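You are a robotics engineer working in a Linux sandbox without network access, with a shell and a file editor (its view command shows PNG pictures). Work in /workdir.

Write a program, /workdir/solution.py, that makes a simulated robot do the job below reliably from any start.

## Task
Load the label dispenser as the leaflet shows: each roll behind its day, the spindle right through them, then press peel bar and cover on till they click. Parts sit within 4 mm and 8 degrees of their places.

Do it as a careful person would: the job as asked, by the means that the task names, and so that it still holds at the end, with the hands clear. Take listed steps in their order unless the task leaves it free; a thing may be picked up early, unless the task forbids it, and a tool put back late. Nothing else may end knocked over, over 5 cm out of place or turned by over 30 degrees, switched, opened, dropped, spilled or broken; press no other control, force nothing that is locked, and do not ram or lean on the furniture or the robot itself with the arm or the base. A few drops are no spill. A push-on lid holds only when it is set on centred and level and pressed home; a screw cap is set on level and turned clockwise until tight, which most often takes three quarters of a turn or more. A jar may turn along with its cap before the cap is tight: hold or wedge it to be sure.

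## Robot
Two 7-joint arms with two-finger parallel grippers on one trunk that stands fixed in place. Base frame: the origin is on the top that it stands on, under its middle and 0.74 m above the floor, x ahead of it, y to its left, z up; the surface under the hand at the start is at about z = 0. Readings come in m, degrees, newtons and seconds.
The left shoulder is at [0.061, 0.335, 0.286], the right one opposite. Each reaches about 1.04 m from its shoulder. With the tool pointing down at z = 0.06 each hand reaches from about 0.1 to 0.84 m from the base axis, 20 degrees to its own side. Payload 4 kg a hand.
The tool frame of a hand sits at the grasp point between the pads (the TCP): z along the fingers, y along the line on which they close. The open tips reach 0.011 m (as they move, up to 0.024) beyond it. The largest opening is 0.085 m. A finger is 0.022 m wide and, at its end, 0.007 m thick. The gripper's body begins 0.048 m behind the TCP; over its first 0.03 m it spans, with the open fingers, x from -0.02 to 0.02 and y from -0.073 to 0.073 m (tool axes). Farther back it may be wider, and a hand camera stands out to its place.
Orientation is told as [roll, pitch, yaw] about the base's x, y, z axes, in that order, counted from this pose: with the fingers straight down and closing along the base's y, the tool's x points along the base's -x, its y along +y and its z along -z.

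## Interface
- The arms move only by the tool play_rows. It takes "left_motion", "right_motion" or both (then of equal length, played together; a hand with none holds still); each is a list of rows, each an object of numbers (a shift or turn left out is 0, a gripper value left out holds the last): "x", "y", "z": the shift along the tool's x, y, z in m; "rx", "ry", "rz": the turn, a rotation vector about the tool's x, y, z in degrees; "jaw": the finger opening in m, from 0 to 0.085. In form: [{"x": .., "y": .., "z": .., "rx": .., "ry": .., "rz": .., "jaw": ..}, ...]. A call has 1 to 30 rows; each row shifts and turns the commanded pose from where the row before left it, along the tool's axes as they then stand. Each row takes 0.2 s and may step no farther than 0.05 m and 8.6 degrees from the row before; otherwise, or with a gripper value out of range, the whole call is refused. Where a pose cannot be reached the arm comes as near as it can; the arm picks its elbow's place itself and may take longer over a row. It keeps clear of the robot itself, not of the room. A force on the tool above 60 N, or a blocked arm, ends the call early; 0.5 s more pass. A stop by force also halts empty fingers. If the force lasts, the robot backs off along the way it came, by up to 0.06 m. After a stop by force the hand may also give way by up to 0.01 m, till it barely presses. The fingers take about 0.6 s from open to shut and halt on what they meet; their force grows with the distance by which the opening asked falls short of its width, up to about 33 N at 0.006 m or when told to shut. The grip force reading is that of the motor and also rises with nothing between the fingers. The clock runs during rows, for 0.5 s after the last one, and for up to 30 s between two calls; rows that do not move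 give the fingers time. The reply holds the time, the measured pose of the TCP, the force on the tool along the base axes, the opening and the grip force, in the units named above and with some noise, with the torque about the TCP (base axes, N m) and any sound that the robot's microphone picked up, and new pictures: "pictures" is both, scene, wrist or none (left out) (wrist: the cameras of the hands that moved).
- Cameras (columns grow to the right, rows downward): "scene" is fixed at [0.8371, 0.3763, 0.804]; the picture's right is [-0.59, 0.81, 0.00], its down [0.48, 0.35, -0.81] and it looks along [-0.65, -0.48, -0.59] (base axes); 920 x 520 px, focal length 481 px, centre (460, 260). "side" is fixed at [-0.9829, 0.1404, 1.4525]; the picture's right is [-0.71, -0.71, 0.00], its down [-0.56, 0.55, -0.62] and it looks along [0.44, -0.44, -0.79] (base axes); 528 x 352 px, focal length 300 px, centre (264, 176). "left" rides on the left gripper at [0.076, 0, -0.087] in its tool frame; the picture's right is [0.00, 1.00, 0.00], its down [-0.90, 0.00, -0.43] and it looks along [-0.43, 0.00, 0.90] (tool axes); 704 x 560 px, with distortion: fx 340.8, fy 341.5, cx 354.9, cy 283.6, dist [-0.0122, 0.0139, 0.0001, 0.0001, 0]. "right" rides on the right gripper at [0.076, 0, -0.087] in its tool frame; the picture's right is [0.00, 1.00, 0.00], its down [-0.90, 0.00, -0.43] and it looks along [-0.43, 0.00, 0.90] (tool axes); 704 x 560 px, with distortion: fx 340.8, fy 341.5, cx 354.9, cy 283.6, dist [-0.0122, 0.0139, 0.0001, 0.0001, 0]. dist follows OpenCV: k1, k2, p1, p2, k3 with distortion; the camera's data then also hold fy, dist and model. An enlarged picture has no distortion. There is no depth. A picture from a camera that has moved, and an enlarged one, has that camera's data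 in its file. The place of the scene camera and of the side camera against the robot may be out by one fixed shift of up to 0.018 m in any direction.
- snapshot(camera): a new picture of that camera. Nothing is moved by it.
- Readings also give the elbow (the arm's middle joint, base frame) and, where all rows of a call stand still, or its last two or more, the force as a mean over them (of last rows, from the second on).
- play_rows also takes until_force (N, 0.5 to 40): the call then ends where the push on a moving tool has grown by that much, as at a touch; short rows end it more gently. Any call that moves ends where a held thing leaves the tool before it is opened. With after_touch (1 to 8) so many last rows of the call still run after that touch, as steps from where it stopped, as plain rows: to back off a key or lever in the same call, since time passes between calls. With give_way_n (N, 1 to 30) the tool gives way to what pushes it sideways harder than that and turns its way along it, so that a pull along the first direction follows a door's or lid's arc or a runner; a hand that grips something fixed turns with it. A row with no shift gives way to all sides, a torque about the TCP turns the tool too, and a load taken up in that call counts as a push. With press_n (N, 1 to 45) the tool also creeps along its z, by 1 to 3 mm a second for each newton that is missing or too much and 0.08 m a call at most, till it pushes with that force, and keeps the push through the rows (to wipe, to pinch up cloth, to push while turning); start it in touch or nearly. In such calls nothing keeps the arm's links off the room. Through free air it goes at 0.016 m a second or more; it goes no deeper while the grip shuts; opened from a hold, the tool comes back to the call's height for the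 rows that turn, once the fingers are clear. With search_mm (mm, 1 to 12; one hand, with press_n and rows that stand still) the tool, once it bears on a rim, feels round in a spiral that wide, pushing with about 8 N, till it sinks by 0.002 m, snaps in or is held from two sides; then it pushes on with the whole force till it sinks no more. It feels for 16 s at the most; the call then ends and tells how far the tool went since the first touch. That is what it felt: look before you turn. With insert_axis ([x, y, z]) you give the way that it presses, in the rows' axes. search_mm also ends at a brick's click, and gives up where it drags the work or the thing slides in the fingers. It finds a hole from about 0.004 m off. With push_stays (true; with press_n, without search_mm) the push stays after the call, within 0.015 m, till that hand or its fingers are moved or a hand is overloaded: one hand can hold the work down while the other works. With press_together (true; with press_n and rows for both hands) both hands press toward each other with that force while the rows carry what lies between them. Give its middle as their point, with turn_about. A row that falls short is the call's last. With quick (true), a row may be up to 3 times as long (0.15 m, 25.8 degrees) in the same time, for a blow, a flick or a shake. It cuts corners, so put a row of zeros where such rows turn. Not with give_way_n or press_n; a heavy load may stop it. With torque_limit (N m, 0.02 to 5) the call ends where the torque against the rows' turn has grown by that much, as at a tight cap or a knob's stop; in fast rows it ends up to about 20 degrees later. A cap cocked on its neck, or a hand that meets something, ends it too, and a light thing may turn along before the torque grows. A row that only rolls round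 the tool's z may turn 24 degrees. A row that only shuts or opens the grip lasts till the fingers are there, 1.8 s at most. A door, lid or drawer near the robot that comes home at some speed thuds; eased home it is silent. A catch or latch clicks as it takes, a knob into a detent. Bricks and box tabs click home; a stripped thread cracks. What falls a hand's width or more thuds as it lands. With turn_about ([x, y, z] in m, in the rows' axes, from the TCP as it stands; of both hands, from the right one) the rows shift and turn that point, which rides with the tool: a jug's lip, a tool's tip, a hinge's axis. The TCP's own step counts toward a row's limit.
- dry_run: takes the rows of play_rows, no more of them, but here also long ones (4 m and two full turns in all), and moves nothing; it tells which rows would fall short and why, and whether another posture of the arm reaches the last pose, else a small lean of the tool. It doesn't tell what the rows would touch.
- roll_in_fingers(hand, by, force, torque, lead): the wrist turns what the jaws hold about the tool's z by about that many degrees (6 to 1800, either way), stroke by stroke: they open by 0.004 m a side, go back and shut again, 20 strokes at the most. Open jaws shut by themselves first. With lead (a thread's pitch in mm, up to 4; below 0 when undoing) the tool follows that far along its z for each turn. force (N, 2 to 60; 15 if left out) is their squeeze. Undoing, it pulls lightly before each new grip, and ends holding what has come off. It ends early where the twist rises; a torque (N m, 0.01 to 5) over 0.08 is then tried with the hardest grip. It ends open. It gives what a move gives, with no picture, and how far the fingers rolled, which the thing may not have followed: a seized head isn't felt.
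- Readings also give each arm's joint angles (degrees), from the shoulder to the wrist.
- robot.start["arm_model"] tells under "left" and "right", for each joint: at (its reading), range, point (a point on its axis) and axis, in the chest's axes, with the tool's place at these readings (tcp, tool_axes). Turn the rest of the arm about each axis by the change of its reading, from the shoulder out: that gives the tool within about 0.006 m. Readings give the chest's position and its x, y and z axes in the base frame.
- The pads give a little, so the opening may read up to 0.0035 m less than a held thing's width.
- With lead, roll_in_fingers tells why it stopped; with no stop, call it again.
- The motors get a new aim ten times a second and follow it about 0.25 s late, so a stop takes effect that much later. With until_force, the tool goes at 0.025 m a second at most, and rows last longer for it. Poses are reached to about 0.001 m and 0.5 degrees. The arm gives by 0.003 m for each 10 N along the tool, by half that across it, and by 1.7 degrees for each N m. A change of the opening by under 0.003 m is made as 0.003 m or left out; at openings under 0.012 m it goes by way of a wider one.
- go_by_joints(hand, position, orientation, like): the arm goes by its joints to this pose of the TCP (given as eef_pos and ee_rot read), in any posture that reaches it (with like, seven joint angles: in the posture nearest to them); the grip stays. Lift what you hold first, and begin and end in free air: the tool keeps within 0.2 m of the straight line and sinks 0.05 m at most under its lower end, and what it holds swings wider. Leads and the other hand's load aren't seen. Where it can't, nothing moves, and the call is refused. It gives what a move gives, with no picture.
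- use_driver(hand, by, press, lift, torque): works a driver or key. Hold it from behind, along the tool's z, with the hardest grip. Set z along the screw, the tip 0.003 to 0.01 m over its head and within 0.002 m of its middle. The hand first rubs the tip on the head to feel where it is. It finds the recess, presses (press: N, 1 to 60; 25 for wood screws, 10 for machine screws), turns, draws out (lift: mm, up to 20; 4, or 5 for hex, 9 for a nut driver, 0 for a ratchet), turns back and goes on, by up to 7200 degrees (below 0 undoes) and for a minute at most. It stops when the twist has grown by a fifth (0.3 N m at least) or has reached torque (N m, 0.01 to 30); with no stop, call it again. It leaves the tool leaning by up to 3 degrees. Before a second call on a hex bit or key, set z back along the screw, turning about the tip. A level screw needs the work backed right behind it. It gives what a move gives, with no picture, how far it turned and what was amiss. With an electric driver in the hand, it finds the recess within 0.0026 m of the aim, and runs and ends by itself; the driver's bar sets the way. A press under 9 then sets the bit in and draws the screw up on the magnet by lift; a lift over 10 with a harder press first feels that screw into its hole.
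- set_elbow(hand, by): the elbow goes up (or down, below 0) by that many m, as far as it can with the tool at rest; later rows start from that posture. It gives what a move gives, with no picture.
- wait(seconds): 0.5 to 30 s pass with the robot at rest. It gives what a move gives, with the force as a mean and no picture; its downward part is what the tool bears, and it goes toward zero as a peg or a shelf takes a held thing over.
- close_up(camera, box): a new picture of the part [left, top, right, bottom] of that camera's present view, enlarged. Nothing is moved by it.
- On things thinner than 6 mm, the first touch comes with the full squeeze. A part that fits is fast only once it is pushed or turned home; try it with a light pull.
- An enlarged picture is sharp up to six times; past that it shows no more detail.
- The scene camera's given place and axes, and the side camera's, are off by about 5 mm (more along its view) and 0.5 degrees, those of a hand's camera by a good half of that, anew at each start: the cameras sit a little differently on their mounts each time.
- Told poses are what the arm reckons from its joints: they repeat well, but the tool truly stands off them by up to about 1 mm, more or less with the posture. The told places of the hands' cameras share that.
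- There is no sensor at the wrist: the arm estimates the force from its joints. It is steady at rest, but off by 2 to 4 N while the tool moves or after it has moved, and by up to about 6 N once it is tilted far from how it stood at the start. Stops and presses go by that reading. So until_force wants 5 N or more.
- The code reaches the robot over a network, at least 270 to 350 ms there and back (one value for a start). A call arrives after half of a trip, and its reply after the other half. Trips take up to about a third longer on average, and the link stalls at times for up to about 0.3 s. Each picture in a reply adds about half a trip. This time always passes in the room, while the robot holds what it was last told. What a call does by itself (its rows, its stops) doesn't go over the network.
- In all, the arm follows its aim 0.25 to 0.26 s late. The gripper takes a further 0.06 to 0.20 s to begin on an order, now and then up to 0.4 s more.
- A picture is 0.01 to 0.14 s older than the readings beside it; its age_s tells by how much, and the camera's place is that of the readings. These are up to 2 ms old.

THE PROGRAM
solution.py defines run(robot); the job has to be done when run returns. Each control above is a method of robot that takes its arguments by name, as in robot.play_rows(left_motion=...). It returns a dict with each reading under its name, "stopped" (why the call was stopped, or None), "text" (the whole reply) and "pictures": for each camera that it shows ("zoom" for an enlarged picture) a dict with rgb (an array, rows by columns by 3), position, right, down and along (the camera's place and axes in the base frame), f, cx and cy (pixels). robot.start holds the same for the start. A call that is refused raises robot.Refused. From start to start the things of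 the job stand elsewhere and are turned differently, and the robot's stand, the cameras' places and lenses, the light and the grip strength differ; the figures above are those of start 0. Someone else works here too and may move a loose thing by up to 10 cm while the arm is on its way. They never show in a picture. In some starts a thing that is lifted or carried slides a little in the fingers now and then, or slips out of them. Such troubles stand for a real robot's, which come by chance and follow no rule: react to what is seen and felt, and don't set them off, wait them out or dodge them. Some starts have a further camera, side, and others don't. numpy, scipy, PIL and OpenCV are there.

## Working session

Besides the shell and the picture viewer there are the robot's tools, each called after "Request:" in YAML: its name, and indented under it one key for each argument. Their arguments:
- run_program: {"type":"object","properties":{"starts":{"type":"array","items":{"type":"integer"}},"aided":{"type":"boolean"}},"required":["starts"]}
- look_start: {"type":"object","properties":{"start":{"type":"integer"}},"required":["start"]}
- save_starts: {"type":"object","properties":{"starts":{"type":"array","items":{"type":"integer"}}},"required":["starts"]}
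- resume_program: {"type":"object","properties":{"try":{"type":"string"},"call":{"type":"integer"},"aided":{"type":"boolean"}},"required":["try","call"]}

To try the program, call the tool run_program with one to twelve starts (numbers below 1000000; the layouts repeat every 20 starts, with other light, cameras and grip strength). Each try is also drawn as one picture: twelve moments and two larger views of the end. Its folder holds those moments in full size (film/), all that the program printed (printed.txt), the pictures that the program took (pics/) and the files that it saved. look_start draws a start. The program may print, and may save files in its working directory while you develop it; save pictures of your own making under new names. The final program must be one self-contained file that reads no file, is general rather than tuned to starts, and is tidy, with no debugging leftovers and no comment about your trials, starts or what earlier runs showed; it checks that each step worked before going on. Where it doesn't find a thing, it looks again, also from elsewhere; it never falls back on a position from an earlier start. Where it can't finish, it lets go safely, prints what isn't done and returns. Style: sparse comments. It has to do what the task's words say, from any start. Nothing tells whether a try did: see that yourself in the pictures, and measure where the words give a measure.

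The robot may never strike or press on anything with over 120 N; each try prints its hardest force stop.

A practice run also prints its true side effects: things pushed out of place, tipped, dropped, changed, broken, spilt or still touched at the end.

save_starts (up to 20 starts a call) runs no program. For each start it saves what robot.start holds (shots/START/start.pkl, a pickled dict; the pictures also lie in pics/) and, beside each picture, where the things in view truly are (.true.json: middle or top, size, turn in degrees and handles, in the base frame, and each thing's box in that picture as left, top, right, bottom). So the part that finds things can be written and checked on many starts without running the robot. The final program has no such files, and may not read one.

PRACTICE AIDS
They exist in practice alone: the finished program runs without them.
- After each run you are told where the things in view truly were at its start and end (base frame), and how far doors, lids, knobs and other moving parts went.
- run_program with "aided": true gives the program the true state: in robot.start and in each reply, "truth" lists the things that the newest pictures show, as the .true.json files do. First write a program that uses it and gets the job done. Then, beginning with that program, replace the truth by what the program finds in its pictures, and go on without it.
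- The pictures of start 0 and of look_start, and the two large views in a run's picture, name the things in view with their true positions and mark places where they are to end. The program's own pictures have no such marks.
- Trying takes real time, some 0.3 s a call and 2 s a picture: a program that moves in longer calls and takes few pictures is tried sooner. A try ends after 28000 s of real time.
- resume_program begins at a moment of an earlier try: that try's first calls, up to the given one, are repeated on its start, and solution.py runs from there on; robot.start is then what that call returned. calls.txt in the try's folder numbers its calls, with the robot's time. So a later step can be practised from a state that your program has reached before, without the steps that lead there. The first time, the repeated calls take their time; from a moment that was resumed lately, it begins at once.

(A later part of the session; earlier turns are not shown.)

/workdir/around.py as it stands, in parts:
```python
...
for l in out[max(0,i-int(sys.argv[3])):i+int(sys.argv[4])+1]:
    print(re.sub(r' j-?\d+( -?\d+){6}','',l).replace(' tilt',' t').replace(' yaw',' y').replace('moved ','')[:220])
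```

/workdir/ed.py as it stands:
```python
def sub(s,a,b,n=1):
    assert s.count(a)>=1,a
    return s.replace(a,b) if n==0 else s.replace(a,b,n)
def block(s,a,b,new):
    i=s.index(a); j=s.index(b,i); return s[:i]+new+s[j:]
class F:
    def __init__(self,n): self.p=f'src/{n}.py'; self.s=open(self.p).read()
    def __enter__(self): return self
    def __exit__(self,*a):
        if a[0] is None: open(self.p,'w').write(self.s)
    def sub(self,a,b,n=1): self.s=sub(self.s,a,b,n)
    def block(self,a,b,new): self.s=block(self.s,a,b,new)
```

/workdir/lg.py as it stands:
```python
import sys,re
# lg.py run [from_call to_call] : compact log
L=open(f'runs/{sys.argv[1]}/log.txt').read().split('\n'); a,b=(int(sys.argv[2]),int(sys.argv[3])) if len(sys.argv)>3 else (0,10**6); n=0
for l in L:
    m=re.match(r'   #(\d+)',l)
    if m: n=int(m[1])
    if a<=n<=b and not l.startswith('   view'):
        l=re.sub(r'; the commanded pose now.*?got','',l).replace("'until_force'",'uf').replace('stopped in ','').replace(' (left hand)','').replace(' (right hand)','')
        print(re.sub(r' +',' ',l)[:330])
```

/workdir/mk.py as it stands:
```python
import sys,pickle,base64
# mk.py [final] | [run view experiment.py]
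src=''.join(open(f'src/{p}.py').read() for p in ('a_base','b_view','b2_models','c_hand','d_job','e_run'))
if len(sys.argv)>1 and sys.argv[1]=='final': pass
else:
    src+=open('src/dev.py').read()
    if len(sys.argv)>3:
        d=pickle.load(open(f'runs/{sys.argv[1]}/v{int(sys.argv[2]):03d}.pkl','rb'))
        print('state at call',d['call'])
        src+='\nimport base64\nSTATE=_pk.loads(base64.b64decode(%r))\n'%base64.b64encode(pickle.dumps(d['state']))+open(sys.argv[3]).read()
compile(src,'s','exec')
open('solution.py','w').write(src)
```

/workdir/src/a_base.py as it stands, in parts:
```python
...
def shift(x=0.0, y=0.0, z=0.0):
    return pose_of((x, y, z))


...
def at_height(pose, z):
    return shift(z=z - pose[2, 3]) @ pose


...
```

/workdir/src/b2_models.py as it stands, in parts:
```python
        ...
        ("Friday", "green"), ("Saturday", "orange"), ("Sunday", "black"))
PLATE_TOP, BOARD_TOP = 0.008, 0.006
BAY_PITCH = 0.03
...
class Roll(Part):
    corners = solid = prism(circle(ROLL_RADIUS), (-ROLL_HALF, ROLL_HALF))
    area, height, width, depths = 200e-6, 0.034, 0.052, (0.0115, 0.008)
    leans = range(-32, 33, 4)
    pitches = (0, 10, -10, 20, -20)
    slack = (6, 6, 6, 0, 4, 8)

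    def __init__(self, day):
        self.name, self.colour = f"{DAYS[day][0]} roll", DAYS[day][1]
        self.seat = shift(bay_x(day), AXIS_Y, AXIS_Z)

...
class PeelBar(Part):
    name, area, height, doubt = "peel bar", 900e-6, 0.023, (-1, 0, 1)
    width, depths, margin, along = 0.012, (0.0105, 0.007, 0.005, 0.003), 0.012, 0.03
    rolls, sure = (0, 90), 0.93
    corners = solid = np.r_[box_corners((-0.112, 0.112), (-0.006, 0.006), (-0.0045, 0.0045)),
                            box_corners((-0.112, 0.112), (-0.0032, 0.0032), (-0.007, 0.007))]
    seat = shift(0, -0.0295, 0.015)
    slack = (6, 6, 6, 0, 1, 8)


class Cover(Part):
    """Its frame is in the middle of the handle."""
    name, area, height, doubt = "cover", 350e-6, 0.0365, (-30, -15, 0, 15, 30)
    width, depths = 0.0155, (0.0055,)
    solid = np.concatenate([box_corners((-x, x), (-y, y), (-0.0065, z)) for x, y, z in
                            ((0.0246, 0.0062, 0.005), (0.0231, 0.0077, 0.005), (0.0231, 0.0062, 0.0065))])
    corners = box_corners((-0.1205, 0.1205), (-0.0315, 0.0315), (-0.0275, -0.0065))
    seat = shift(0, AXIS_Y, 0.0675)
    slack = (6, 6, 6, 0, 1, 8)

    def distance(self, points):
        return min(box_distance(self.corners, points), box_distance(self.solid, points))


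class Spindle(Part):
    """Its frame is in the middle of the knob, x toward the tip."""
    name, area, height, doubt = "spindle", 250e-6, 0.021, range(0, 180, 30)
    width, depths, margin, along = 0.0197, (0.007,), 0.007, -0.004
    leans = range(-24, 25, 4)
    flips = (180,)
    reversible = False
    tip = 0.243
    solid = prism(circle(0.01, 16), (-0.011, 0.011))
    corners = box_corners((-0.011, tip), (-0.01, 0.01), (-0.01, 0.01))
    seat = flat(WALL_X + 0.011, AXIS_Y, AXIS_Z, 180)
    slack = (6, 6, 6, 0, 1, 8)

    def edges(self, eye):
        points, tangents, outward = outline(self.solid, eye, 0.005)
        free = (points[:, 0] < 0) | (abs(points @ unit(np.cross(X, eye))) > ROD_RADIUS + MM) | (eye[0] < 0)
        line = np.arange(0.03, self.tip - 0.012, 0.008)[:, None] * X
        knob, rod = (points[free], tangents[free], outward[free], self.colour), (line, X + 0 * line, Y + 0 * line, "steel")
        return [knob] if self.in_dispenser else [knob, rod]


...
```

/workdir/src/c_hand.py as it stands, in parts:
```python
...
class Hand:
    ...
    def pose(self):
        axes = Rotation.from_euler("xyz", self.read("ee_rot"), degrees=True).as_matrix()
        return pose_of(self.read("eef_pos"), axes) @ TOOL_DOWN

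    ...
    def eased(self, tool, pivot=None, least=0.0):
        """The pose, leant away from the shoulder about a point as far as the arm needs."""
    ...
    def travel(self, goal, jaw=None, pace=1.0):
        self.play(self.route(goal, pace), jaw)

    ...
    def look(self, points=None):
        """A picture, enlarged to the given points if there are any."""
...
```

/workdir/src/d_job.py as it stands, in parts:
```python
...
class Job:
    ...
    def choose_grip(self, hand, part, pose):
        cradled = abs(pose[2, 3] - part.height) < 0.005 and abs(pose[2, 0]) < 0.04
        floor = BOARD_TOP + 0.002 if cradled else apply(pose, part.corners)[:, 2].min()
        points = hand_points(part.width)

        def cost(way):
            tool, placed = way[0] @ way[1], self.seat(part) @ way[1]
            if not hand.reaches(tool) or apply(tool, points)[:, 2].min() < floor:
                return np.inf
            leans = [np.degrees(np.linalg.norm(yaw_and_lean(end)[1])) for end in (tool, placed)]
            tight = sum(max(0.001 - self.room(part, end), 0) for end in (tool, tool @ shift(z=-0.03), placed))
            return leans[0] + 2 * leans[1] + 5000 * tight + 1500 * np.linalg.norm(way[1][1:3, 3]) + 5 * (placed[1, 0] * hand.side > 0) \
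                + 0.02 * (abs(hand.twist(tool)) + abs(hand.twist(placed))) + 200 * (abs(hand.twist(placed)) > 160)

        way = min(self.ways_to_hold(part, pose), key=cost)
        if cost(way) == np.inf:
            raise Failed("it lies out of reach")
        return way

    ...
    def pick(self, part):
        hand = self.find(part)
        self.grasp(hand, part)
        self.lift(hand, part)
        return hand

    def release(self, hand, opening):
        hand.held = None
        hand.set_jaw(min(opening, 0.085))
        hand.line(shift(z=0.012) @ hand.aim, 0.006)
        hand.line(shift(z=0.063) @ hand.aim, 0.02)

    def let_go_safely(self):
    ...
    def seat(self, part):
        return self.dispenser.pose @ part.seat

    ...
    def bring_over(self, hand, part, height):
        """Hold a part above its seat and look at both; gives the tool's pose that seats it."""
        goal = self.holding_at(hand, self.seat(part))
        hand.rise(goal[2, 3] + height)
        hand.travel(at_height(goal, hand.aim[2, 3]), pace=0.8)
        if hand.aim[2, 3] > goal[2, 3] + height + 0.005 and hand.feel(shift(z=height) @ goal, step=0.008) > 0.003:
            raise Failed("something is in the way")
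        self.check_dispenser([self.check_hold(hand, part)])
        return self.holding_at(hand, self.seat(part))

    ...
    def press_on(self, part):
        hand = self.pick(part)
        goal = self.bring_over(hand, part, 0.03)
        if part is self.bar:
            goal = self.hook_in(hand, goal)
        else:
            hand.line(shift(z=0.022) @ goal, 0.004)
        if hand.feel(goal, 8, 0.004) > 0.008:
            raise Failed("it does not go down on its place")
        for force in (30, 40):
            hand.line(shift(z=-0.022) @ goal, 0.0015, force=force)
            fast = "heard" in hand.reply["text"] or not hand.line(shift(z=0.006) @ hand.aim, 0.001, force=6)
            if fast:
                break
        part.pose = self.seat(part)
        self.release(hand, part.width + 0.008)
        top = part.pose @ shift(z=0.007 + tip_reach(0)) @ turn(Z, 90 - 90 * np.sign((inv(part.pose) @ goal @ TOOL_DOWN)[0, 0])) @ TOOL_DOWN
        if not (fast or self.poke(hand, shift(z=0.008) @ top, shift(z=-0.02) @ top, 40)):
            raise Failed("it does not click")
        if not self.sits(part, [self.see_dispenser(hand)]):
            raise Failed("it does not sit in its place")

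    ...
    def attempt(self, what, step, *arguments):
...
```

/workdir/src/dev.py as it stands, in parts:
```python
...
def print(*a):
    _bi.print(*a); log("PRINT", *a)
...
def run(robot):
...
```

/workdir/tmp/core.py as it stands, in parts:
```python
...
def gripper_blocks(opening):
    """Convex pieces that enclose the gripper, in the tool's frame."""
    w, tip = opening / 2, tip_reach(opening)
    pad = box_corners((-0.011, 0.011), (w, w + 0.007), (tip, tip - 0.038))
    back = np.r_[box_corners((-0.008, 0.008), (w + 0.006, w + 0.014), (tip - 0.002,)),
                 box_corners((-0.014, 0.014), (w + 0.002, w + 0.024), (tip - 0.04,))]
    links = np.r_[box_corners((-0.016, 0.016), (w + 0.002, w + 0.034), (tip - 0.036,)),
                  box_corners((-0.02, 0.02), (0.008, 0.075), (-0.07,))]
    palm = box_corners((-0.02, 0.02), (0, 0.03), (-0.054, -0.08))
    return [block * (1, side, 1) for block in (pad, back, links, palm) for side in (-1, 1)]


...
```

```bash
cd /workdir && python3 lg.py 021_start9 | sed 's/ j-\?[0-9]*\( -\?[0-9]*\)\{6\}//' | cut -c1-150 | head -110
```

```text
 #2 t=465 r [ 414.4 -291.4 166.4] [-30.1, 20.8, -103.1] F[0.8, -1.0, -1.7] w85.1 
fit peel bar in inspect v[1]: [ 338.9 -263.6 20.7] yaw -87.05 tilt 1.02 q=1.00 moved [-0.2 0.8 1.6 -0. 0.4 0.3]
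 #4 t=467 r [ 337.2 -293.1 187.4] [-0.2, 25.2, -90.5] F[1.8, 0.7, -0.4] w85.1 
fit peel bar in inspect v[1, 2]: [ 338.5 -264.6 19.9] yaw -87.63 tilt -0.01 side -0.0 q=0.94
 #6 t=470 r [ 337.7 -234.2 116.3] [0.1, -0.2, -88.1] F[3.2, 0.1, -0.7] w24.8 
 #7 t=473 r [ 337.4 -234.2 80.5] [0.0, -0.1, -88.1] {uf: 7} F[3.3, 1.1, -0.6] w24.5 
fit peel bar in grasp v[3]: [ 338.3 -263.7 21.4] yaw -87.61 tilt 0.07 q=1.00 moved [-0.9 -0.1 1.5 0. -0.1 0. ]
 #9 t=475 r [ 336.9 -234. 43.2] [0.0, -0.1, -88.1] {uf: 7} F[4.0, 1.0, -0.5] w24.8 
fit peel bar in grasp v[4]: [ 338.3 -263.7 21.3] yaw -87.62 tilt 0.08 q=1.00 moved [ 0. 0. -0.1 -0. -0. -0. ]
 #11 t=477 r [ 337.1 -233.9 43.4] [0.1, -0.2, -88.1] F[4.1, 0.9, -0.5] w11.9 
 #12 t=479 r [ 337.2 -234.1 55.5] [0.1, -0.1, -88.1] F[2.3, -0.1, 0.1] w11.9 
 #13 t=481 r [ 336.8 -233.9 100. ] [0.1, -0.1, -88.1] F[2.1, -0.2, -2.8] w11.9 
 #14 t=483 r [ 290.3 -106.3 99.3] [0.2, -0.5, -89.3] F[3.4, -0.2, 1.5] w0.0 row 8: the held thing left the tool (measured)
PRINT bar: it slipped out of the fingers
 #15 t=484 r [ 290. -106.1 140. ] [0.2, -0.5, -89.2] F[2.7, 0.5, 0.4] w0.0 
 #16 t=489 r [ 449.8 -450. 280.8] [0.1, -0.1, -89.9] F[2.4, 1.0, -1.2] w85.1 
 #17 t=494 l [244.5 33.9 163.2] [2.3, 16.6, 90.6] F[0.3, 0.3, 1.1] w85.1 
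fit dispenser in see_dispenser v[5]: [257.4 29.2 7.9] yaw -90.11 tilt 0.00 q=0.87 moved [ 1.4 1.6 -0.1 0. 0. -0.1]
 #19 t=499 l [450. 449.8 280.3] [0.0, 0.0, 90.1] F[0.6, 1.0, -1.3] w85.1 
 #20 t=502 r [ 368.6 -164.7 167.3] [-30.3, 21.4, -102.6] F[3.3, -2.6, -1.8] w85.1 
fit peel bar in inspect v[6]: [ 290.7 -136.2 19.9] yaw -88.82 tilt 0.48 q=0.00 moved [0. 0. 0. 0. 0. 0.]
 #22 t=505 r [ 353.7 -200.5 209.6] [-5.7, 22.6, -92.6] F[2.5, 0.3, -3.0] w85.1 
fit peel bar in inspect v[6, 7]: [ 331.4 -169.2 17.1] yaw -94.56 tilt 6.34 side 1.0 q=0.82
 #24 t=510 r [ 335.1 -128.6 109.5] [-0.1, -6.6, -94.6] F[2.4, -1.5, -0.1] w23.4 
 #25 t=513 r [ 334.5 -132.6 74.7] [-0.1, -6.6, -94.6] {uf: 7} F[3.8, -1.5, 0.3] w23.4 
fit peel bar in grasp v[8]: [ 332.4 -167.8 18.2] yaw -94.42 tilt 6.35 q=0.69 moved [-1.3 0.9 1.3 -0. -0. 0.1]
 #27 t=516 r [ 334.7 -136.1 36.1] [-0.1, -6.5, -94.6] {uf: 7} F[2.4, -0.3, -0.5] w23.4 
fit peel bar in grasp v[9]: [ 332.3 -167.8 19.5] yaw -94.41 tilt 6.36 q=0.76 moved [ 0.1 -0.1 1.2 -0. -0. 0. ]
 #29 t=517 r [ 334.4 -136.2 35.8] [-0.1, -6.5, -94.6] F[1.9, -0.5, -0.3] w14.0 
 #30 t=519 r [ 335.2 -136.2 48.1] [-0.1, -6.5, -94.6] F[2.0, -0.3, -1.1] w14.0 
 #31 t=520 r [ 335.1 -136.3 106.2] [-0.1, -6.5, -94.5] F[1.7, 0.8, -2.0] w0.0 row 5: the held thing left the tool (measured)
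PRINT bar: it slipped out of the fingers
 #32 t=522 r [ 335.1 -136.8 140.5] [-0.1, -6.5, -94.5] F[2.7, 0.9, -1.4] w0.0 
 #33 t=526 r [ 449.4 -450.4 280. ] [-0.2, 0.1, -90.2] F[2.5, 1.6, 0.1] w85.1 
 #34 t=531 l [246.1 32.1 163.7] [2.1, 16.4, 90.7] F[1.0, 0.6, 0.1] w85.1 
fit dispenser in see_dispenser v[10]: [257.3 29.6 8.2] yaw -90.08 tilt 0.00 q=0.90 moved [-0.4 -0.1 0.2 0. 0. 0. ]
 #36 t=536 l [449.5 450.2 280.3] [0.2, 0.1, 90.0] F[-0.1, -1.2, 1.3] w85.1 
 #37 t=539 r [ 406.7 -205.4 164.4] [-30.4, 23.5, -106.2] F[3.9, -0.5, -1.7] w85.1 
fit peel bar in inspect v[11]: [ 336.4 -163.7 18. ] yaw -93.62 tilt 8.47 q=0.55 moved [-4.4 3.5 1.4 -0. -2.1 0.7]
 #39 t=542 r [ 353.7 -202.3 202.3] [-4.2, 23.5, -91.6] F[4.5, 0.0, -1.7] w85.1 
fit peel bar in inspect v[11, 12]: [ 335.3 -165.1 17.3] yaw -94.56 tilt 6.46 side 1.0 q=0.99
 #41 t=545 r [ 338.8 -124.7 109.8] [-0.2, -6.6, -94.4] F[2.3, -0.1, -0.8] w23.4 
 #42 t=548 r [ 338.5 -128.6 74.2] [-0.2, -6.5, -94.4] {uf: 7} F[2.2, -0.1, -1.9] w23.4 
fit peel bar in grasp v[13]: [ 336.6 -164. 17.5] yaw -94.47 tilt 6.46 q=0.65 moved [-1.2 1.2 0.4 0. 0. 0.1]
 #44 t=550 r [ 338.4 -132.5 35.1] [-0.2, -6.5, -94.4] {uf: 7} F[2.3, -0.7, -0.3] w23.4 
fit peel bar in grasp v[14]: [ 336.3 -164. 18.4] yaw -94.48 tilt 6.47 q=0.76 moved [ 0.1 -0.3 0.9 -0. -0. -0. ]
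 #46 t=552 r [ 338.8 -132. 35.5] [-0.2, -6.5, -94.4] F[2.5, -0.5, 0.0] w14.0 
 #47 t=554 r [ 338.8 -132.5 47.5] [-0.2, -6.4, -94.4] F[1.4, -0.3, -0.3] w14.0 
 #48 t=556 r [ 339.1 -131.9 106.6] [-0.2, -6.4, -94.4] F[0.6, -0.5, -1.1] w14.0 
 #49 t=559 r [228. 59.7 106.5] [-0.3, 0.0, -90.2] F[2.3, 1.6, -1.5] w14.0 
 #50 t=561 r [228. 59.3 73.3] [-0.3, -0.1, -90.3] {uf: 7} F[3.0, 0.2, -0.3] w14.0 
fit peel bar in check_hold v[15]: [228. 28.9 66.7] yaw -90.07 tilt -0.06 slid [ 1.5 0.4 13.8 0. -0. 0.3]
fit dispenser in check_dispenser v[15]: [255.8 30.9 7.9] yaw -89.88 tilt 0.00 q=0.65 moved [-1.3 -1.4 -0.3 0. 0. 0.2]
 #52 t=564 r [226.2 59.2 53.6] [0.0, -3.1, -90.0] F[2.2, -0.1, -0.4] w14.0 
 #53 t=565 r [226.7 59.1 49. ] [0.0, -2.6, -90.1] {uf: 7} F[2.4, 0.3, 0.4] w14.0 row 4: TOUCH
 #54 t=566 r [226.7 59.2 48.9] [-0.2, -2.6, -90.1] {uf: 7} F[2.6, -0.3, 1.9] w14.0 row 3: TOUCH
 #55 t=569 r [226.6 60. 48.2] [-0.2, -3.5, -90.2] F[0.1, -14.9, 28.4] w14.0 
 #56 t=570 r [226.7 59.3 47.5] [-0.1, -0.7, -90.2] F[-0.5, -12.8, 25.8] w14.0 
 #57 t=572 r [226.5 59.8 45.5] [-0.3, -0.3, -90.2] {uf: 8} F[2.6, -0.1, -0.2] w14.0 row 3: TOUCH
 #58 t=573 r [226.5 60.3 45.1] [-0.2, -0.2, -90.1] {uf: 8} F[2.7, 0.0, 0.1] w14.0 row 3: TOUCH
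PRINT bar: it does not go down on its place
 #59 t=575 r [227.2 60.1 115.5] [-0.2, -0.3, -90.2] F[2.8, -1.0, -2.4] w14.0 
 #60 t=578 r [ 339.4 -136.1 115.6] [0.0, -6.7, -94.5] F[1.1, -0.5, -2.2] w14.0 
 #61 t=582 r [ 339.2 -135.8 34.7] [0.0, -6.7, -94.5] {uf: 7} F[2.6, 0.1, -0.5] w14.0 
 #62 t=584 r [ 339.1 -135.7 34.9] [0.0, -6.7, -94.5] F[2.7, 0.1, -0.1] w22.7 
 #63 t=585 r [ 339.6 -135.9 47.2] [0.0, -6.7, -94.5] F[2.9, -0.3, 0.1] w22.7 
 #64 t=586 r [ 339. -135.3 110.5] [0.0, -6.6, -94.5] F[1.8, -0.6, -0.5] w22.7 
 #65 t=588 r [ 338.9 -135.3 140.1] [0.0, -6.6, -94.4] F[2.3, 0.9, -0.8] w22.7 
 #66 t=592 r [ 449.6 -453.4 281.5] [-0.1, -0.1, -90.2] F[3.1, 0.6, 1.1] w85.1 
 #67 t=597 l [243.8 32.3 165.8] [2.7, 16.1, 90.9] F[0.0, 1.2, 1.4] w85.1 
fit dispenser in see_dispenser v[16]: [257.3 29.5 8.1] yaw -90.08 tilt 0.00 q=0.89 moved [ 1.4 1.5 0.1 0. 0. -0.2]
 #69 t=602 l [450.1 451. 280.5] [0.2, 0.3, 90.0] F[-0.6, 1.8, -0.6] w85.1 
 #70 t=605 r [ 410.3 -205.5 164.3] [-30.3, 23.2, -106.1] F[2.9, -1.5, -1.8] w85.1 
fit peel bar in inspect v[17]: [ 344. -178.5 35.3] yaw -94.17 tilt 6.47 q=0.81 moved [14.5 9.8 16.5 0. -0. 0.4]
 #72 t=608 r [ 354.9 -203.6 202.2] [-4.4, 23.2, -91.8] F[2.5, -0.7, -2.4] w85.1 
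fit peel bar in inspect v[17, 18]: [ 336. -169.3 17.9] yaw -94.05 tilt 6.74 side 1.0 q=0.99
 #74 t=611 r [ 338.8 -129.5 109.1] [0.0, -7.0, -93.9] F[0.1, 0.0, -0.2] w24.1 
 #75 t=613 r [ 339. -133.8 74.7] [0.0, -6.9, -93.9] {uf: 7} F[1.8, 1.3, -0.4] w24.1 
fit peel bar in grasp v[19]: [ 336.9 -167.9 17.9] yaw -93.97 tilt 6.73 q=0.68 moved [-1.5 0.9 0.2 0. 0. 0.1]
 #77 t=616 r [ 338.8 -137. 35.3] [-0.1, -6.9, -93.9] {uf: 7} F[3.2, 0.9, -0.6] w24.1 
fit peel bar in grasp v[20]: [ 336.9 -168. 18.8] yaw -93.98 tilt 6.74 q=0.77 moved [ 0.3 -0.1 0.9 0. -0. -0. ]
 #79 t=618 r [ 338.9 -136.8 35.6] [0.0, -6.9, -93.9] F[3.4, 0.9, -0.6] w14.0 
 #80 t=619 r [ 338.7 -136.1 47.6] [0.0, -6.8, -93.9] F[4.4, -0.2, -1.5] w14.0 
 #81 t=621 r [ 339.1 -136.7 106.4] [0.0, -6.8, -93.9] F[2.1, 0.7, -2.3] w14.0 
 #82 t=624 r [228. 58.6 105.5] [-0.2, -0.3, -90.1] F[1.6, -0.6, -1.4] w14.0 
 #83 t=626 r [227.9 58.4 72.6] [-0.2, -0.3, -90.1] {uf: 7} F[1.1, -0.9, -1.3] w14.0 
fit peel bar in check_hold v[21]: [228. 29.2 63. ] yaw -89.95 tilt 0.08 slid [ 1.2 0.5 10.7 -0. 0. 0.2]
fit dispenser in check_dispenser v[21]: [255.9 31. 7.7] yaw -89.91 tilt 0.00 q=0.70 moved [-1.5 -1.4 -0.4 0. 0. 0.2]
 #85 t=629 r [226.4 59.1 55.9] [0.0, -3.2, -90.1] F[-0.2, -0.8, -1.5] w14.0 
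 #86 t=630 r [226.7 58.5 49.7] [0.1, -3.5, -90.1] {uf: 7} F[1.0, -0.6, 1.9] w14.0 row 4: TOUCH
 #87 t=632 r [226.6 58.8 49.7] [0.1, -3.5, -90.2] {uf: 7} F[1.4, 0.1, -0.3] w14.0 row 3: TOUCH
 #88 t=634 r [226.6 59.4 49.2] [0.0, -4.1, -90.2] F[0.0, -12.9, 23.4] w14.0 
 #89 t=635 r [226.6 58.7 48.7] [-0.4, -1.3, -90.2] F[-1.7, -11.5, 21.5] w14.0 
 #90 t=637 r [226.7 59.3 47.8] [-0.5, -1.1, -90.2] {uf: 8} F[0.8, 0.8, -0.9] w14.0 row 3: TOUCH
 #91 t=638 r [226.6 59.3 47.8] [-0.5, -1.1, -90.2] {uf: 8} F[0.3, 0.3, -0.7] w14.0 row 2: TOUCH
PRINT bar: it does not go down on its place
 #92 t=640 r [227.5 60.6 114.5] [-0.5, -1.1, -90.2] F[2.0, 0.5, 0.9] w14.0 
 #93 t=643 r [ 339.1 -138.8 118.1] [-0.3, -8.0, -94.3] F[2.0, 0.2, -1.8] w14.0 
 #94 t=647 r [ 339. -140.6 38.7] [-0.3, -8.0, -94.3] {uf: 7} F[2.8, 1.7, -1.7] w14.0 
 #95 t=649 r [ 338.9 -140.5 39. ] [-0.3, -8.0, -94.3] F[2.8, 1.6, -1.4] w22.0 
 #96 t=650 r [ 339. -139.8 51.3] [-0.3, -7.9, -94.3] F[2.5, -0.2, -2.3] w22.0 
 #97 t=652 r [ 339.3 -138.6 113.4] [-0.3, -7.9, -94.2] F[4.0, 1.0, -1.6] w22.0 
 #98 t=653 r [ 339.6 -138.5 143.6] [-0.3, -8.0, -94.3] F[2.1, -0.1, 0.5] w22.0 
 #99 t=657 r [ 451. -449.1 288.9] [-0.5, -1.2, -90.1] F[2.6, 0.9, -1.4] w84.7 
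 #100 t=662 l [244.3 33.4 165.9] [3.0, 16.3, 90.8] F[-0.3, 2.1, 2.3] w85.1 
fit dispenser in see_dispenser v[22]: [257.3 29.5 8. ] yaw -90.13 tilt 0.00 q=0.88 moved [ 1.5 1.4 -0. 0. 0. -0.2]
 #102 t=667 l [450.2 450.4 279.2] [0.3, 0.1, 90.1] F[0.5, 2.0, -0.6] w85.1 
 #103 t=670 r [ 411.2 -208. 168.5] [-30.7, 22.0, -106.5] F[2.0, -1.8, -0.8] w84.7 
fit peel bar in inspect v[23]: [ 337.2 -171.5 18.7] yaw -92.92 tilt 8.81 q=0.56 moved [ 2.2 1.4 0.6 0. -2.1 1.1]
 #105 t=673 r [ 354.6 -210.7 204.9] [-4.6, 23.1, -92.0] F[1.9, -1.3, -0.8] w84.7 
```

View /workdir/runs/021_start9/film.png

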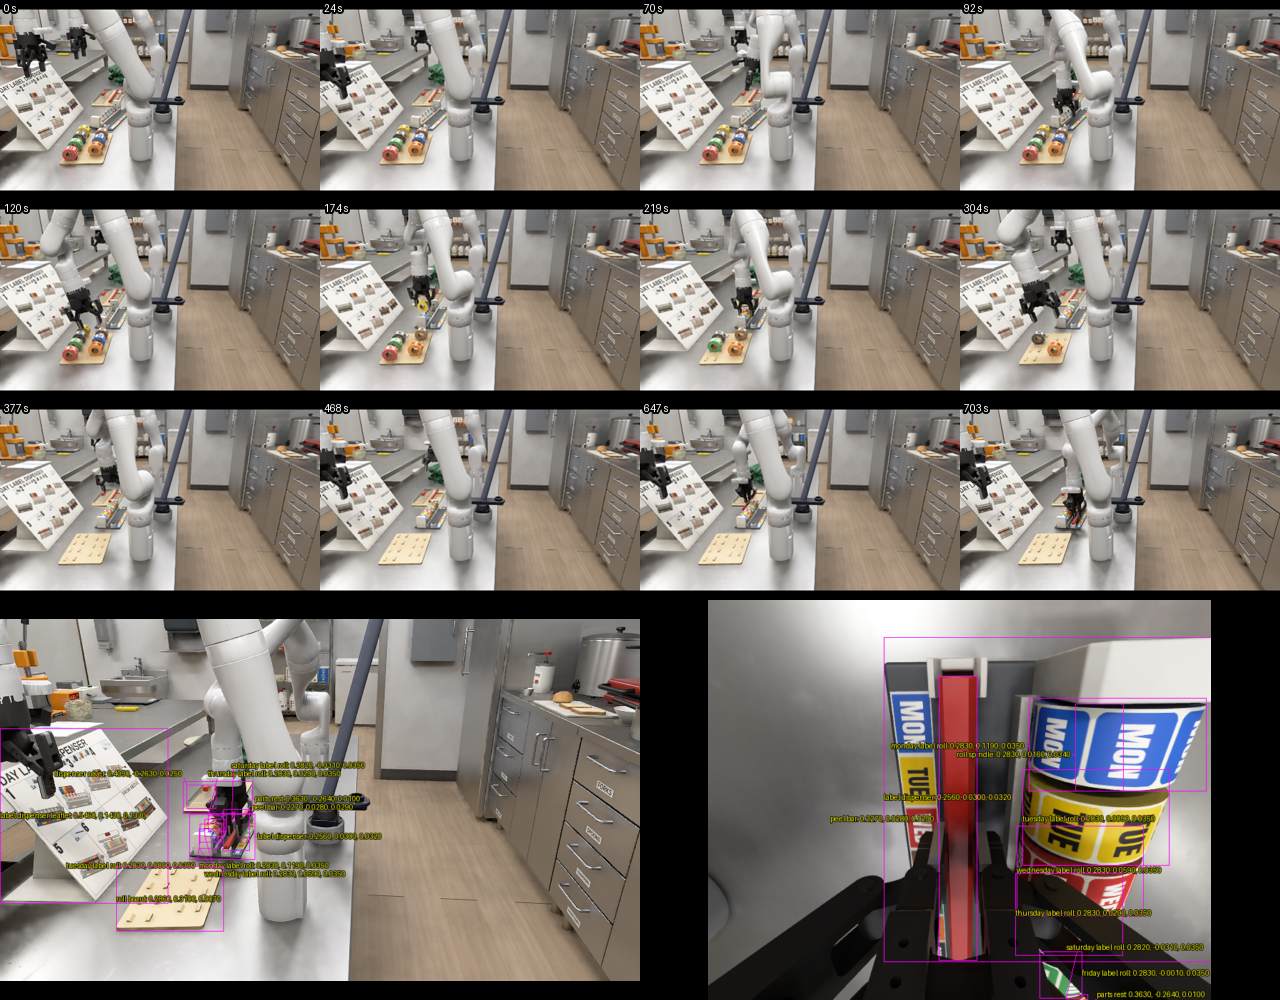

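```bash
cd /workdir && cat > x.py <<'EOF'
def experiment(job, robot):
    for h in job.hands: h.aim = h.pose
    job.bar.depths = (0.0105,)
    hand = job.pick(job.bar)
    job.bring_over(hand, job.bar, 0.03)
    hand.look()
EOF
python3 mk.py 020_start9 68 x.py
```

```text
state at call 248
```

Request:
resume_program:
  try: "020_start9"
  call: 248
  aided: true

```text
start 9: the program ran to its end; ended at 489 s after 17 calls; force stops 0; side effects: dots bar is still touched; picture: runs/022_start9/film.png
truly, at the start (base frame, m): label dispenser middle [0.262, 0.038, 0.032], turned -102.0 degrees; monday label roll middle [0.237, 0.305, 0.034], turned 7.0 degrees; tuesday label roll middle [0.332, 0.231, 0.034], turned 7.0 degrees; wednesday label roll middle [0.313, 0.398, 0.034], turned 7.0 degrees; thursday label roll middle [0.244, 0.249, 0.034], turned 7.0 degrees; friday label roll middle [0.319, 0.342, 0.034], turned 7.0 degrees; saturday label roll middle [0.231, 0.36, 0.034], turned 7.0 degrees; sunday label roll middle [0.326, 0.287, 0.034], turned 7.0 degrees; roll spindle middle [0.304, -0.269, 0.021], turned -178.0 degrees; peel bar middle [0.338, -0.265, 0.023], turned -88.0 degrees; dispenser cover middle [0.405, -0.263, 0.025], turned -88.0 degrees; label dispenser leaflet middle [0.546, 0.143, 0.133], turned -86.0 degrees; parts rest middle [0.363, -0.264, 0.01], turned -88.0 degrees; roll board middle [0.28, 0.31, 0.007], turned -83.0 degrees
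truly, at the end (base frame, m): label dispenser middle [0.256, 0.029, 0.032], turned -90.0 degrees; monday label roll middle [0.283, 0.119, 0.035], turned 0.0 degrees; tuesday label roll middle [0.283, 0.089, 0.035], turned 0.0 degrees; wednesday label roll middle [0.283, 0.059, 0.035], turned 180.0 degrees; thursday label roll middle [0.283, 0.029, 0.035], turned 0.0 degrees; friday label roll middle [0.283, -0.001, 0.035], turned 180.0 degrees; saturday label roll middle [0.283, -0.031, 0.035], turned 0.0 degrees; sunday label roll middle [0.282, -0.061, 0.035], turned 180.0 degrees; roll spindle middle [0.283, 0.015, 0.034], turned 180.0 degrees; peel bar middle [0.227, 0.029, 0.055], turned -91.0 degrees; dispenser cover middle [0.405, -0.263, 0.025], turned -88.0 degrees; roll board middle [0.286, 0.31, 0.007], turned -83.0 degrees; label dispenser leaflet middle [0.546, 0.143, 0.133], turned -86.0 degrees; parts rest middle [0.363, -0.264, 0.01], turned -88.0 degrees
```

```bash
cd /workdir && python3 lg.py 022_start9 | sed 's/ j-\?[0-9]*\( -\?[0-9]*\)\{6\}//' | cut -c1-150 | head -24 | tail -16
```

```text
 #4 t=467 r [ 337.5 -293.8 188.2] [0.0, 25.2, -90.4] F[2.0, 1.0, -0.6] w85.1 
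fit peel bar in inspect v[1, 2]: [ 338.3 -265.2 19.8] yaw -87.65 tilt -0.06 side -0.0 q=0.93
 #6 t=471 r [ 337. -235.3 108. ] [-0.2, 0.0, -88.0] F[2.4, -1.6, 0.0] w24.5 
 #7 t=474 r [ 336.9 -234.9 73.1] [-0.1, 0.0, -88.0] {uf: 7} F[3.4, -0.2, -0.8] w24.5 
fit peel bar in grasp v[3]: [ 338.4 -263.8 20.9] yaw -87.61 tilt -0.01 q=1.00 moved [-1.4 0.1 1.1 0. 0. 0. ]
 #9 t=476 r [ 336.9 -234.7 34.2] [-0.1, 0.0, -88.0] {uf: 7} F[2.4, 0.7, -0.9] w24.5 
fit peel bar in grasp v[4]: [ 338.5 -263.6 21.2] yaw -87.62 tilt 0.00 q=1.00 moved [-0.2 0.1 0.4 -0. -0. -0. ]
 #11 t=478 r [ 337.1 -234.6 34.5] [-0.1, 0.0, -88.0] F[2.6, 0.8, -0.7] w11.9 
 #12 t=480 r [ 336.8 -234.6 46.8] [0.0, 0.1, -88.0] F[2.7, 0.0, -0.7] w11.9 
 #13 t=481 r [ 336.6 -234.5 90.9] [-0.1, 0.1, -88.0] F[2.3, -0.8, -1.1] w11.9 
 #14 t=486 r [227.1 60.1 90.3] [0.0, 0.2, -90.2] F[2.2, 0.2, -1.0] w11.9 
 #15 t=487 r [227.3 59.7 66. ] [-0.1, 0.1, -90.8] {uf: 7} F[1.3, 0.4, -0.4] w11.9 
fit peel bar in check_hold v[5]: [227.2 30.7 54. ] yaw -90.38 tilt -0.16 slid [ 1. 0.4 1.2 -0. -0. -0. ]
fit dispenser in check_dispenser v[5]: [256.4 31.2 8.1] yaw -90.05 tilt 0.00 q=0.67 moved [-0.6 0.6 0.1 0. 0. -0. ]
cpu 2 s
```

```bash
cd /workdir && cat > x.py <<'EOF'
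def experiment(job, robot):
    for h in job.hands: h.aim = h.pose
    job.bar.depths = (0.0105,)
    for part in [job.bar] * 6 + [job.cover] * 5:
        try:
            hand = job.pick(part)
            job.bring_over(hand, part, 0.03)
        except Failed as e:
            print(part.name, e)
        job.let_go_safely()
EOF
python3 mk.py 020_start9 68 x.py
```

```text
state at call 248
```

Request:
resume_program:
  try: "020_start9"
  call: 248
  aided: true

```text
start 9: the program crashed; ended at 703 s after 130 calls; force stops 0; side effects: none; picture: runs/023_start9/film.png
truly, at the start (base frame, m): label dispenser middle [0.262, 0.038, 0.032], turned -102.0 degrees; monday label roll middle [0.237, 0.305, 0.034], turned 7.0 degrees; tuesday label roll middle [0.332, 0.231, 0.034], turned 7.0 degrees; wednesday label roll middle [0.313, 0.398, 0.034], turned 7.0 degrees; thursday label roll middle [0.244, 0.249, 0.034], turned 7.0 degrees; friday label roll middle [0.319, 0.342, 0.034], turned 7.0 degrees; saturday label roll middle [0.231, 0.36, 0.034], turned 7.0 degrees; sunday label roll middle [0.326, 0.287, 0.034], turned 7.0 degrees; roll spindle middle [0.304, -0.269, 0.021], turned -178.0 degrees; peel bar middle [0.338, -0.265, 0.023], turned -88.0 degrees; dispenser cover middle [0.405, -0.263, 0.025], turned -88.0 degrees; label dispenser leaflet middle [0.546, 0.143, 0.133], turned -86.0 degrees; parts rest middle [0.363, -0.264, 0.01], turned -88.0 degrees; roll board middle [0.28, 0.31, 0.007], turned -83.0 degrees
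truly, at the end (base frame, m): label dispenser middle [0.256, 0.029, 0.032], turned -90.0 degrees; monday label roll middle [0.283, 0.119, 0.035], turned 0.0 degrees; tuesday label roll middle [0.283, 0.089, 0.035], turned 0.0 degrees; wednesday label roll middle [0.283, 0.059, 0.035], turned 179.0 degrees; thursday label roll middle [0.283, 0.029, 0.035], turned 0.0 degrees; friday label roll middle [0.283, -0.001, 0.035], turned 179.0 degrees; saturday label roll middle [0.283, -0.031, 0.035], turned 0.0 degrees; sunday label roll middle [0.282, -0.061, 0.035], turned 179.0 degrees; peel bar middle [0.334, -0.255, 0.023], turned -88.0 degrees; dispenser cover middle [0.405, -0.263, 0.025], turned -88.0 degrees; parts rest middle [0.363, -0.264, 0.01], turned -88.0 degrees; roll board middle [0.286, 0.31, 0.007], turned -83.0 degrees; label dispenser leaflet middle [0.546, 0.143, 0.133], turned -86.0 degrees
Traceback (most recent call last):
  File "solution.py", line 1527, in run
    experiment(job, robot)
    ~~~~~~~~~~^^^^^^^^^^^^
  File "solution.py", line 1546, in experiment
    job.let_go_safely()
    ~~~~~~~~~~~~~~~~~^^
  File "solution.py", line 1170, in let_go_safely
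    hand.travel(at_height(hand.origin, hand.aim[2, 3]), pace=0.7)
    ~~~~~~~~~~~^^^^^^^^^^^^^^^^^^^^^^^^^^^^^^^^^^^^^^^^^^^^^^^^^^
  File "solution.py", line 851, in travel
    self.play(self.route(goal, pace), jaw)
    ~~~~~~~~~^^^^^^^^^^^^^^^^^^^^^^^^^^^^^
  File "solution.py", line 798, in play
    raise Failed("it slipped out of the fingers")
<run_path>.Failed: it slipped out of the fingers
```

```bash
cd /workdir && python3 lg.py 023_start9 | sed 's/ j-\?[0-9]*\( -\?[0-9]*\)\{6\}//' | cut -c1-150 | grep "check_hold\|PRINT\|left the"
```

```text
fit peel bar in check_hold v[5]: [227.3 30.9 54.8] yaw -90.26 tilt -0.14 slid [ 1. 0.3 1.1 0. -0. -0. ]
fit peel bar in check_hold v[10]: [227.5 31.4 53.2] yaw -90.15 tilt 0.04 slid [ 0.6 0.4 1. 0. -0. 0. ]
fit peel bar in check_hold v[15]: [228. 30.7 41.4] yaw -90.43 tilt 0.15 slid [ 1.1 0.4 -11.3 0. -0. -0.4]
fit peel bar in check_hold v[20]: [228.2 31.7 53. ] yaw -89.71 tilt -0.13 slid [ 0.4 0.4 0.6 -0. -0. 0.2]
fit peel bar in check_hold v[25]: [227.7 31. 46.2] yaw -89.73 tilt 0.00 slid [ 1.3 0.4 -5.5 0. 0. 0.1]
fit peel bar in check_hold v[30]: [227.2 31.4 53.9] yaw -89.66 tilt 0.07 slid [ 0.8 0.4 1.2 -0. -0. -0.1]
 #130 t=702 r [ 333.2 -234. 116. ] [0.1, 0.0, -87.2] F[0.2, -0.1, 0.4] w0.0 row 18: the held thing left the tool (measured)
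```

```bash
cd /workdir && python3 - <<'EOF'
from ed import *
with F('b2_models') as f:
    f.sub('PLATE_TOP, BOARD_TOP = 0.008, 0.006','PLATE_TOP = BOARD_TOP = 0.008')
    f.sub('(0.0115, 0.008)','(0.012, 0.008)')
    f.sub('width, depths = 0.0155, (0.0055,)','width, depths, margin = 0.063, (0.0255, 0.022), 0.014')
    f.sub('0.0197, (0.007,), 0.007','0.0197, (0.01, 0.007), 0.007')
    f.sub('0.012, (0.0105, 0.007, 0.005, 0.003), 0.012, 0.03','0.012, (0.0105, 0.007, 0.005, 0.003), 0.01, 0.03')
with F('b_view') as f:
    f.sub('(w + 0.002, w + 0.034), (tip - 0.036,))','(w + 0.002, w + 0.034), (tip - 0.044,))')
with F('d_job') as f:
    f.sub('floor = BOARD_TOP + 0.002 if cradled else','floor = BOARD_TOP + 0.001 + pose[2, 3] - part.height if cradled else')
    f.sub('''        hand.travel(at_height(goal, hand.aim[2, 3]), pace=0.8)
''','''        over = at_height(goal, hand.aim[2, 3])
        if part not in self.rolls:  # lengthwise over the dispenser
            axis = self.seat(part)[:3, 0]
            hand.travel(hand.eased(shift(*(axis * (axis @ (hand.aim - over)[:3, 3]))) @ over, least=-4), pace=0.8)
        hand.travel(over, pace=0.8)
''')
    f.sub('''        self.release(hand, part.width + 0.008)
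        top''','''        self.release(hand, part.width + 0.006)
        top''')
EOF
cat > x.py <<'EOF'
def experiment(job, robot):
    for h in job.hands: h.aim = h.pose
    job.attempt("bar", job.press_on, job.bar)
    job.attempt("cover", job.press_on, job.cover)
EOF
python3 mk.py 020_start9 68 x.py
cat > lc.py <<'EOF'
import sys,re,subprocess
# lc.py run from to [width]: compact, with plain moves
for l in subprocess.run(['python3','lg.py',*sys.argv[1:4]],capture_output=True,text=True).stdout.split('\n'):
    print(re.sub(r' j-?\d+( -?\d+){6}','',l).replace(' tilt',' t').replace(' yaw',' y').replace('moved ','')[:int(sys.argv[4]) if len(sys.argv)>4 else 130])
EOF
```

```text
state at call 248
```

Request:
resume_program:
  try: "020_start9"
  call: 248
  aided: true

```text
start 9: the program ran to its end; ended at 585 s after 71 calls; force stops 0; side effects: none; picture: runs/024_start9/film.png
truly, at the start (base frame, m): label dispenser middle [0.262, 0.038, 0.032], turned -102.0 degrees; monday label roll middle [0.237, 0.305, 0.034], turned 7.0 degrees; tuesday label roll middle [0.332, 0.231, 0.034], turned 7.0 degrees; wednesday label roll middle [0.313, 0.398, 0.034], turned 7.0 degrees; thursday label roll middle [0.244, 0.249, 0.034], turned 7.0 degrees; friday label roll middle [0.319, 0.342, 0.034], turned 7.0 degrees; saturday label roll middle [0.231, 0.36, 0.034], turned 7.0 degrees; sunday label roll middle [0.326, 0.287, 0.034], turned 7.0 degrees; roll spindle middle [0.304, -0.269, 0.021], turned -178.0 degrees; peel bar middle [0.338, -0.265, 0.023], turned -88.0 degrees; dispenser cover middle [0.405, -0.263, 0.025], turned -88.0 degrees; label dispenser leaflet middle [0.546, 0.143, 0.133], turned -86.0 degrees; parts rest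 middle [0.363, -0.264, 0.01], turned -88.0 degrees; roll board middle [0.28, 0.31, 0.007], turned -83.0 degrees
truly, at the end (base frame, m): label dispenser middle [0.256, 0.029, 0.032], turned -90.0 degrees; monday label roll middle [0.283, 0.119, 0.035], turned 0.0 degrees; tuesday label roll middle [0.283, 0.089, 0.035], turned 180.0 degrees; wednesday label roll middle [0.283, 0.059, 0.035], turned 180.0 degrees; thursday label roll middle [0.283, 0.029, 0.035], turned 0.0 degrees; friday label roll middle [0.283, -0.001, 0.035], turned 180.0 degrees; saturday label roll middle [0.282, -0.031, 0.035], turned 0.0 degrees; sunday label roll middle [0.282, -0.061, 0.035], turned 180.0 degrees; roll spindle middle [0.283, 0.016, 0.034], turned 180.0 degrees; peel bar middle [0.227, 0.03, 0.023], turned -90.0 degrees; dispenser cover middle [0.283, 0.029, 0.065], turned -90.0 degrees; label dispenser leaflet middle [0.546, 0.143, 0.133], turned -86.0 degrees; roll board middle [0.286, 0.31, 0.007], turned -83.0 degrees; parts rest middle [0.363, -0.264, 0.01], turned -88.0 degrees
cover: it slipped out of the fingers
```

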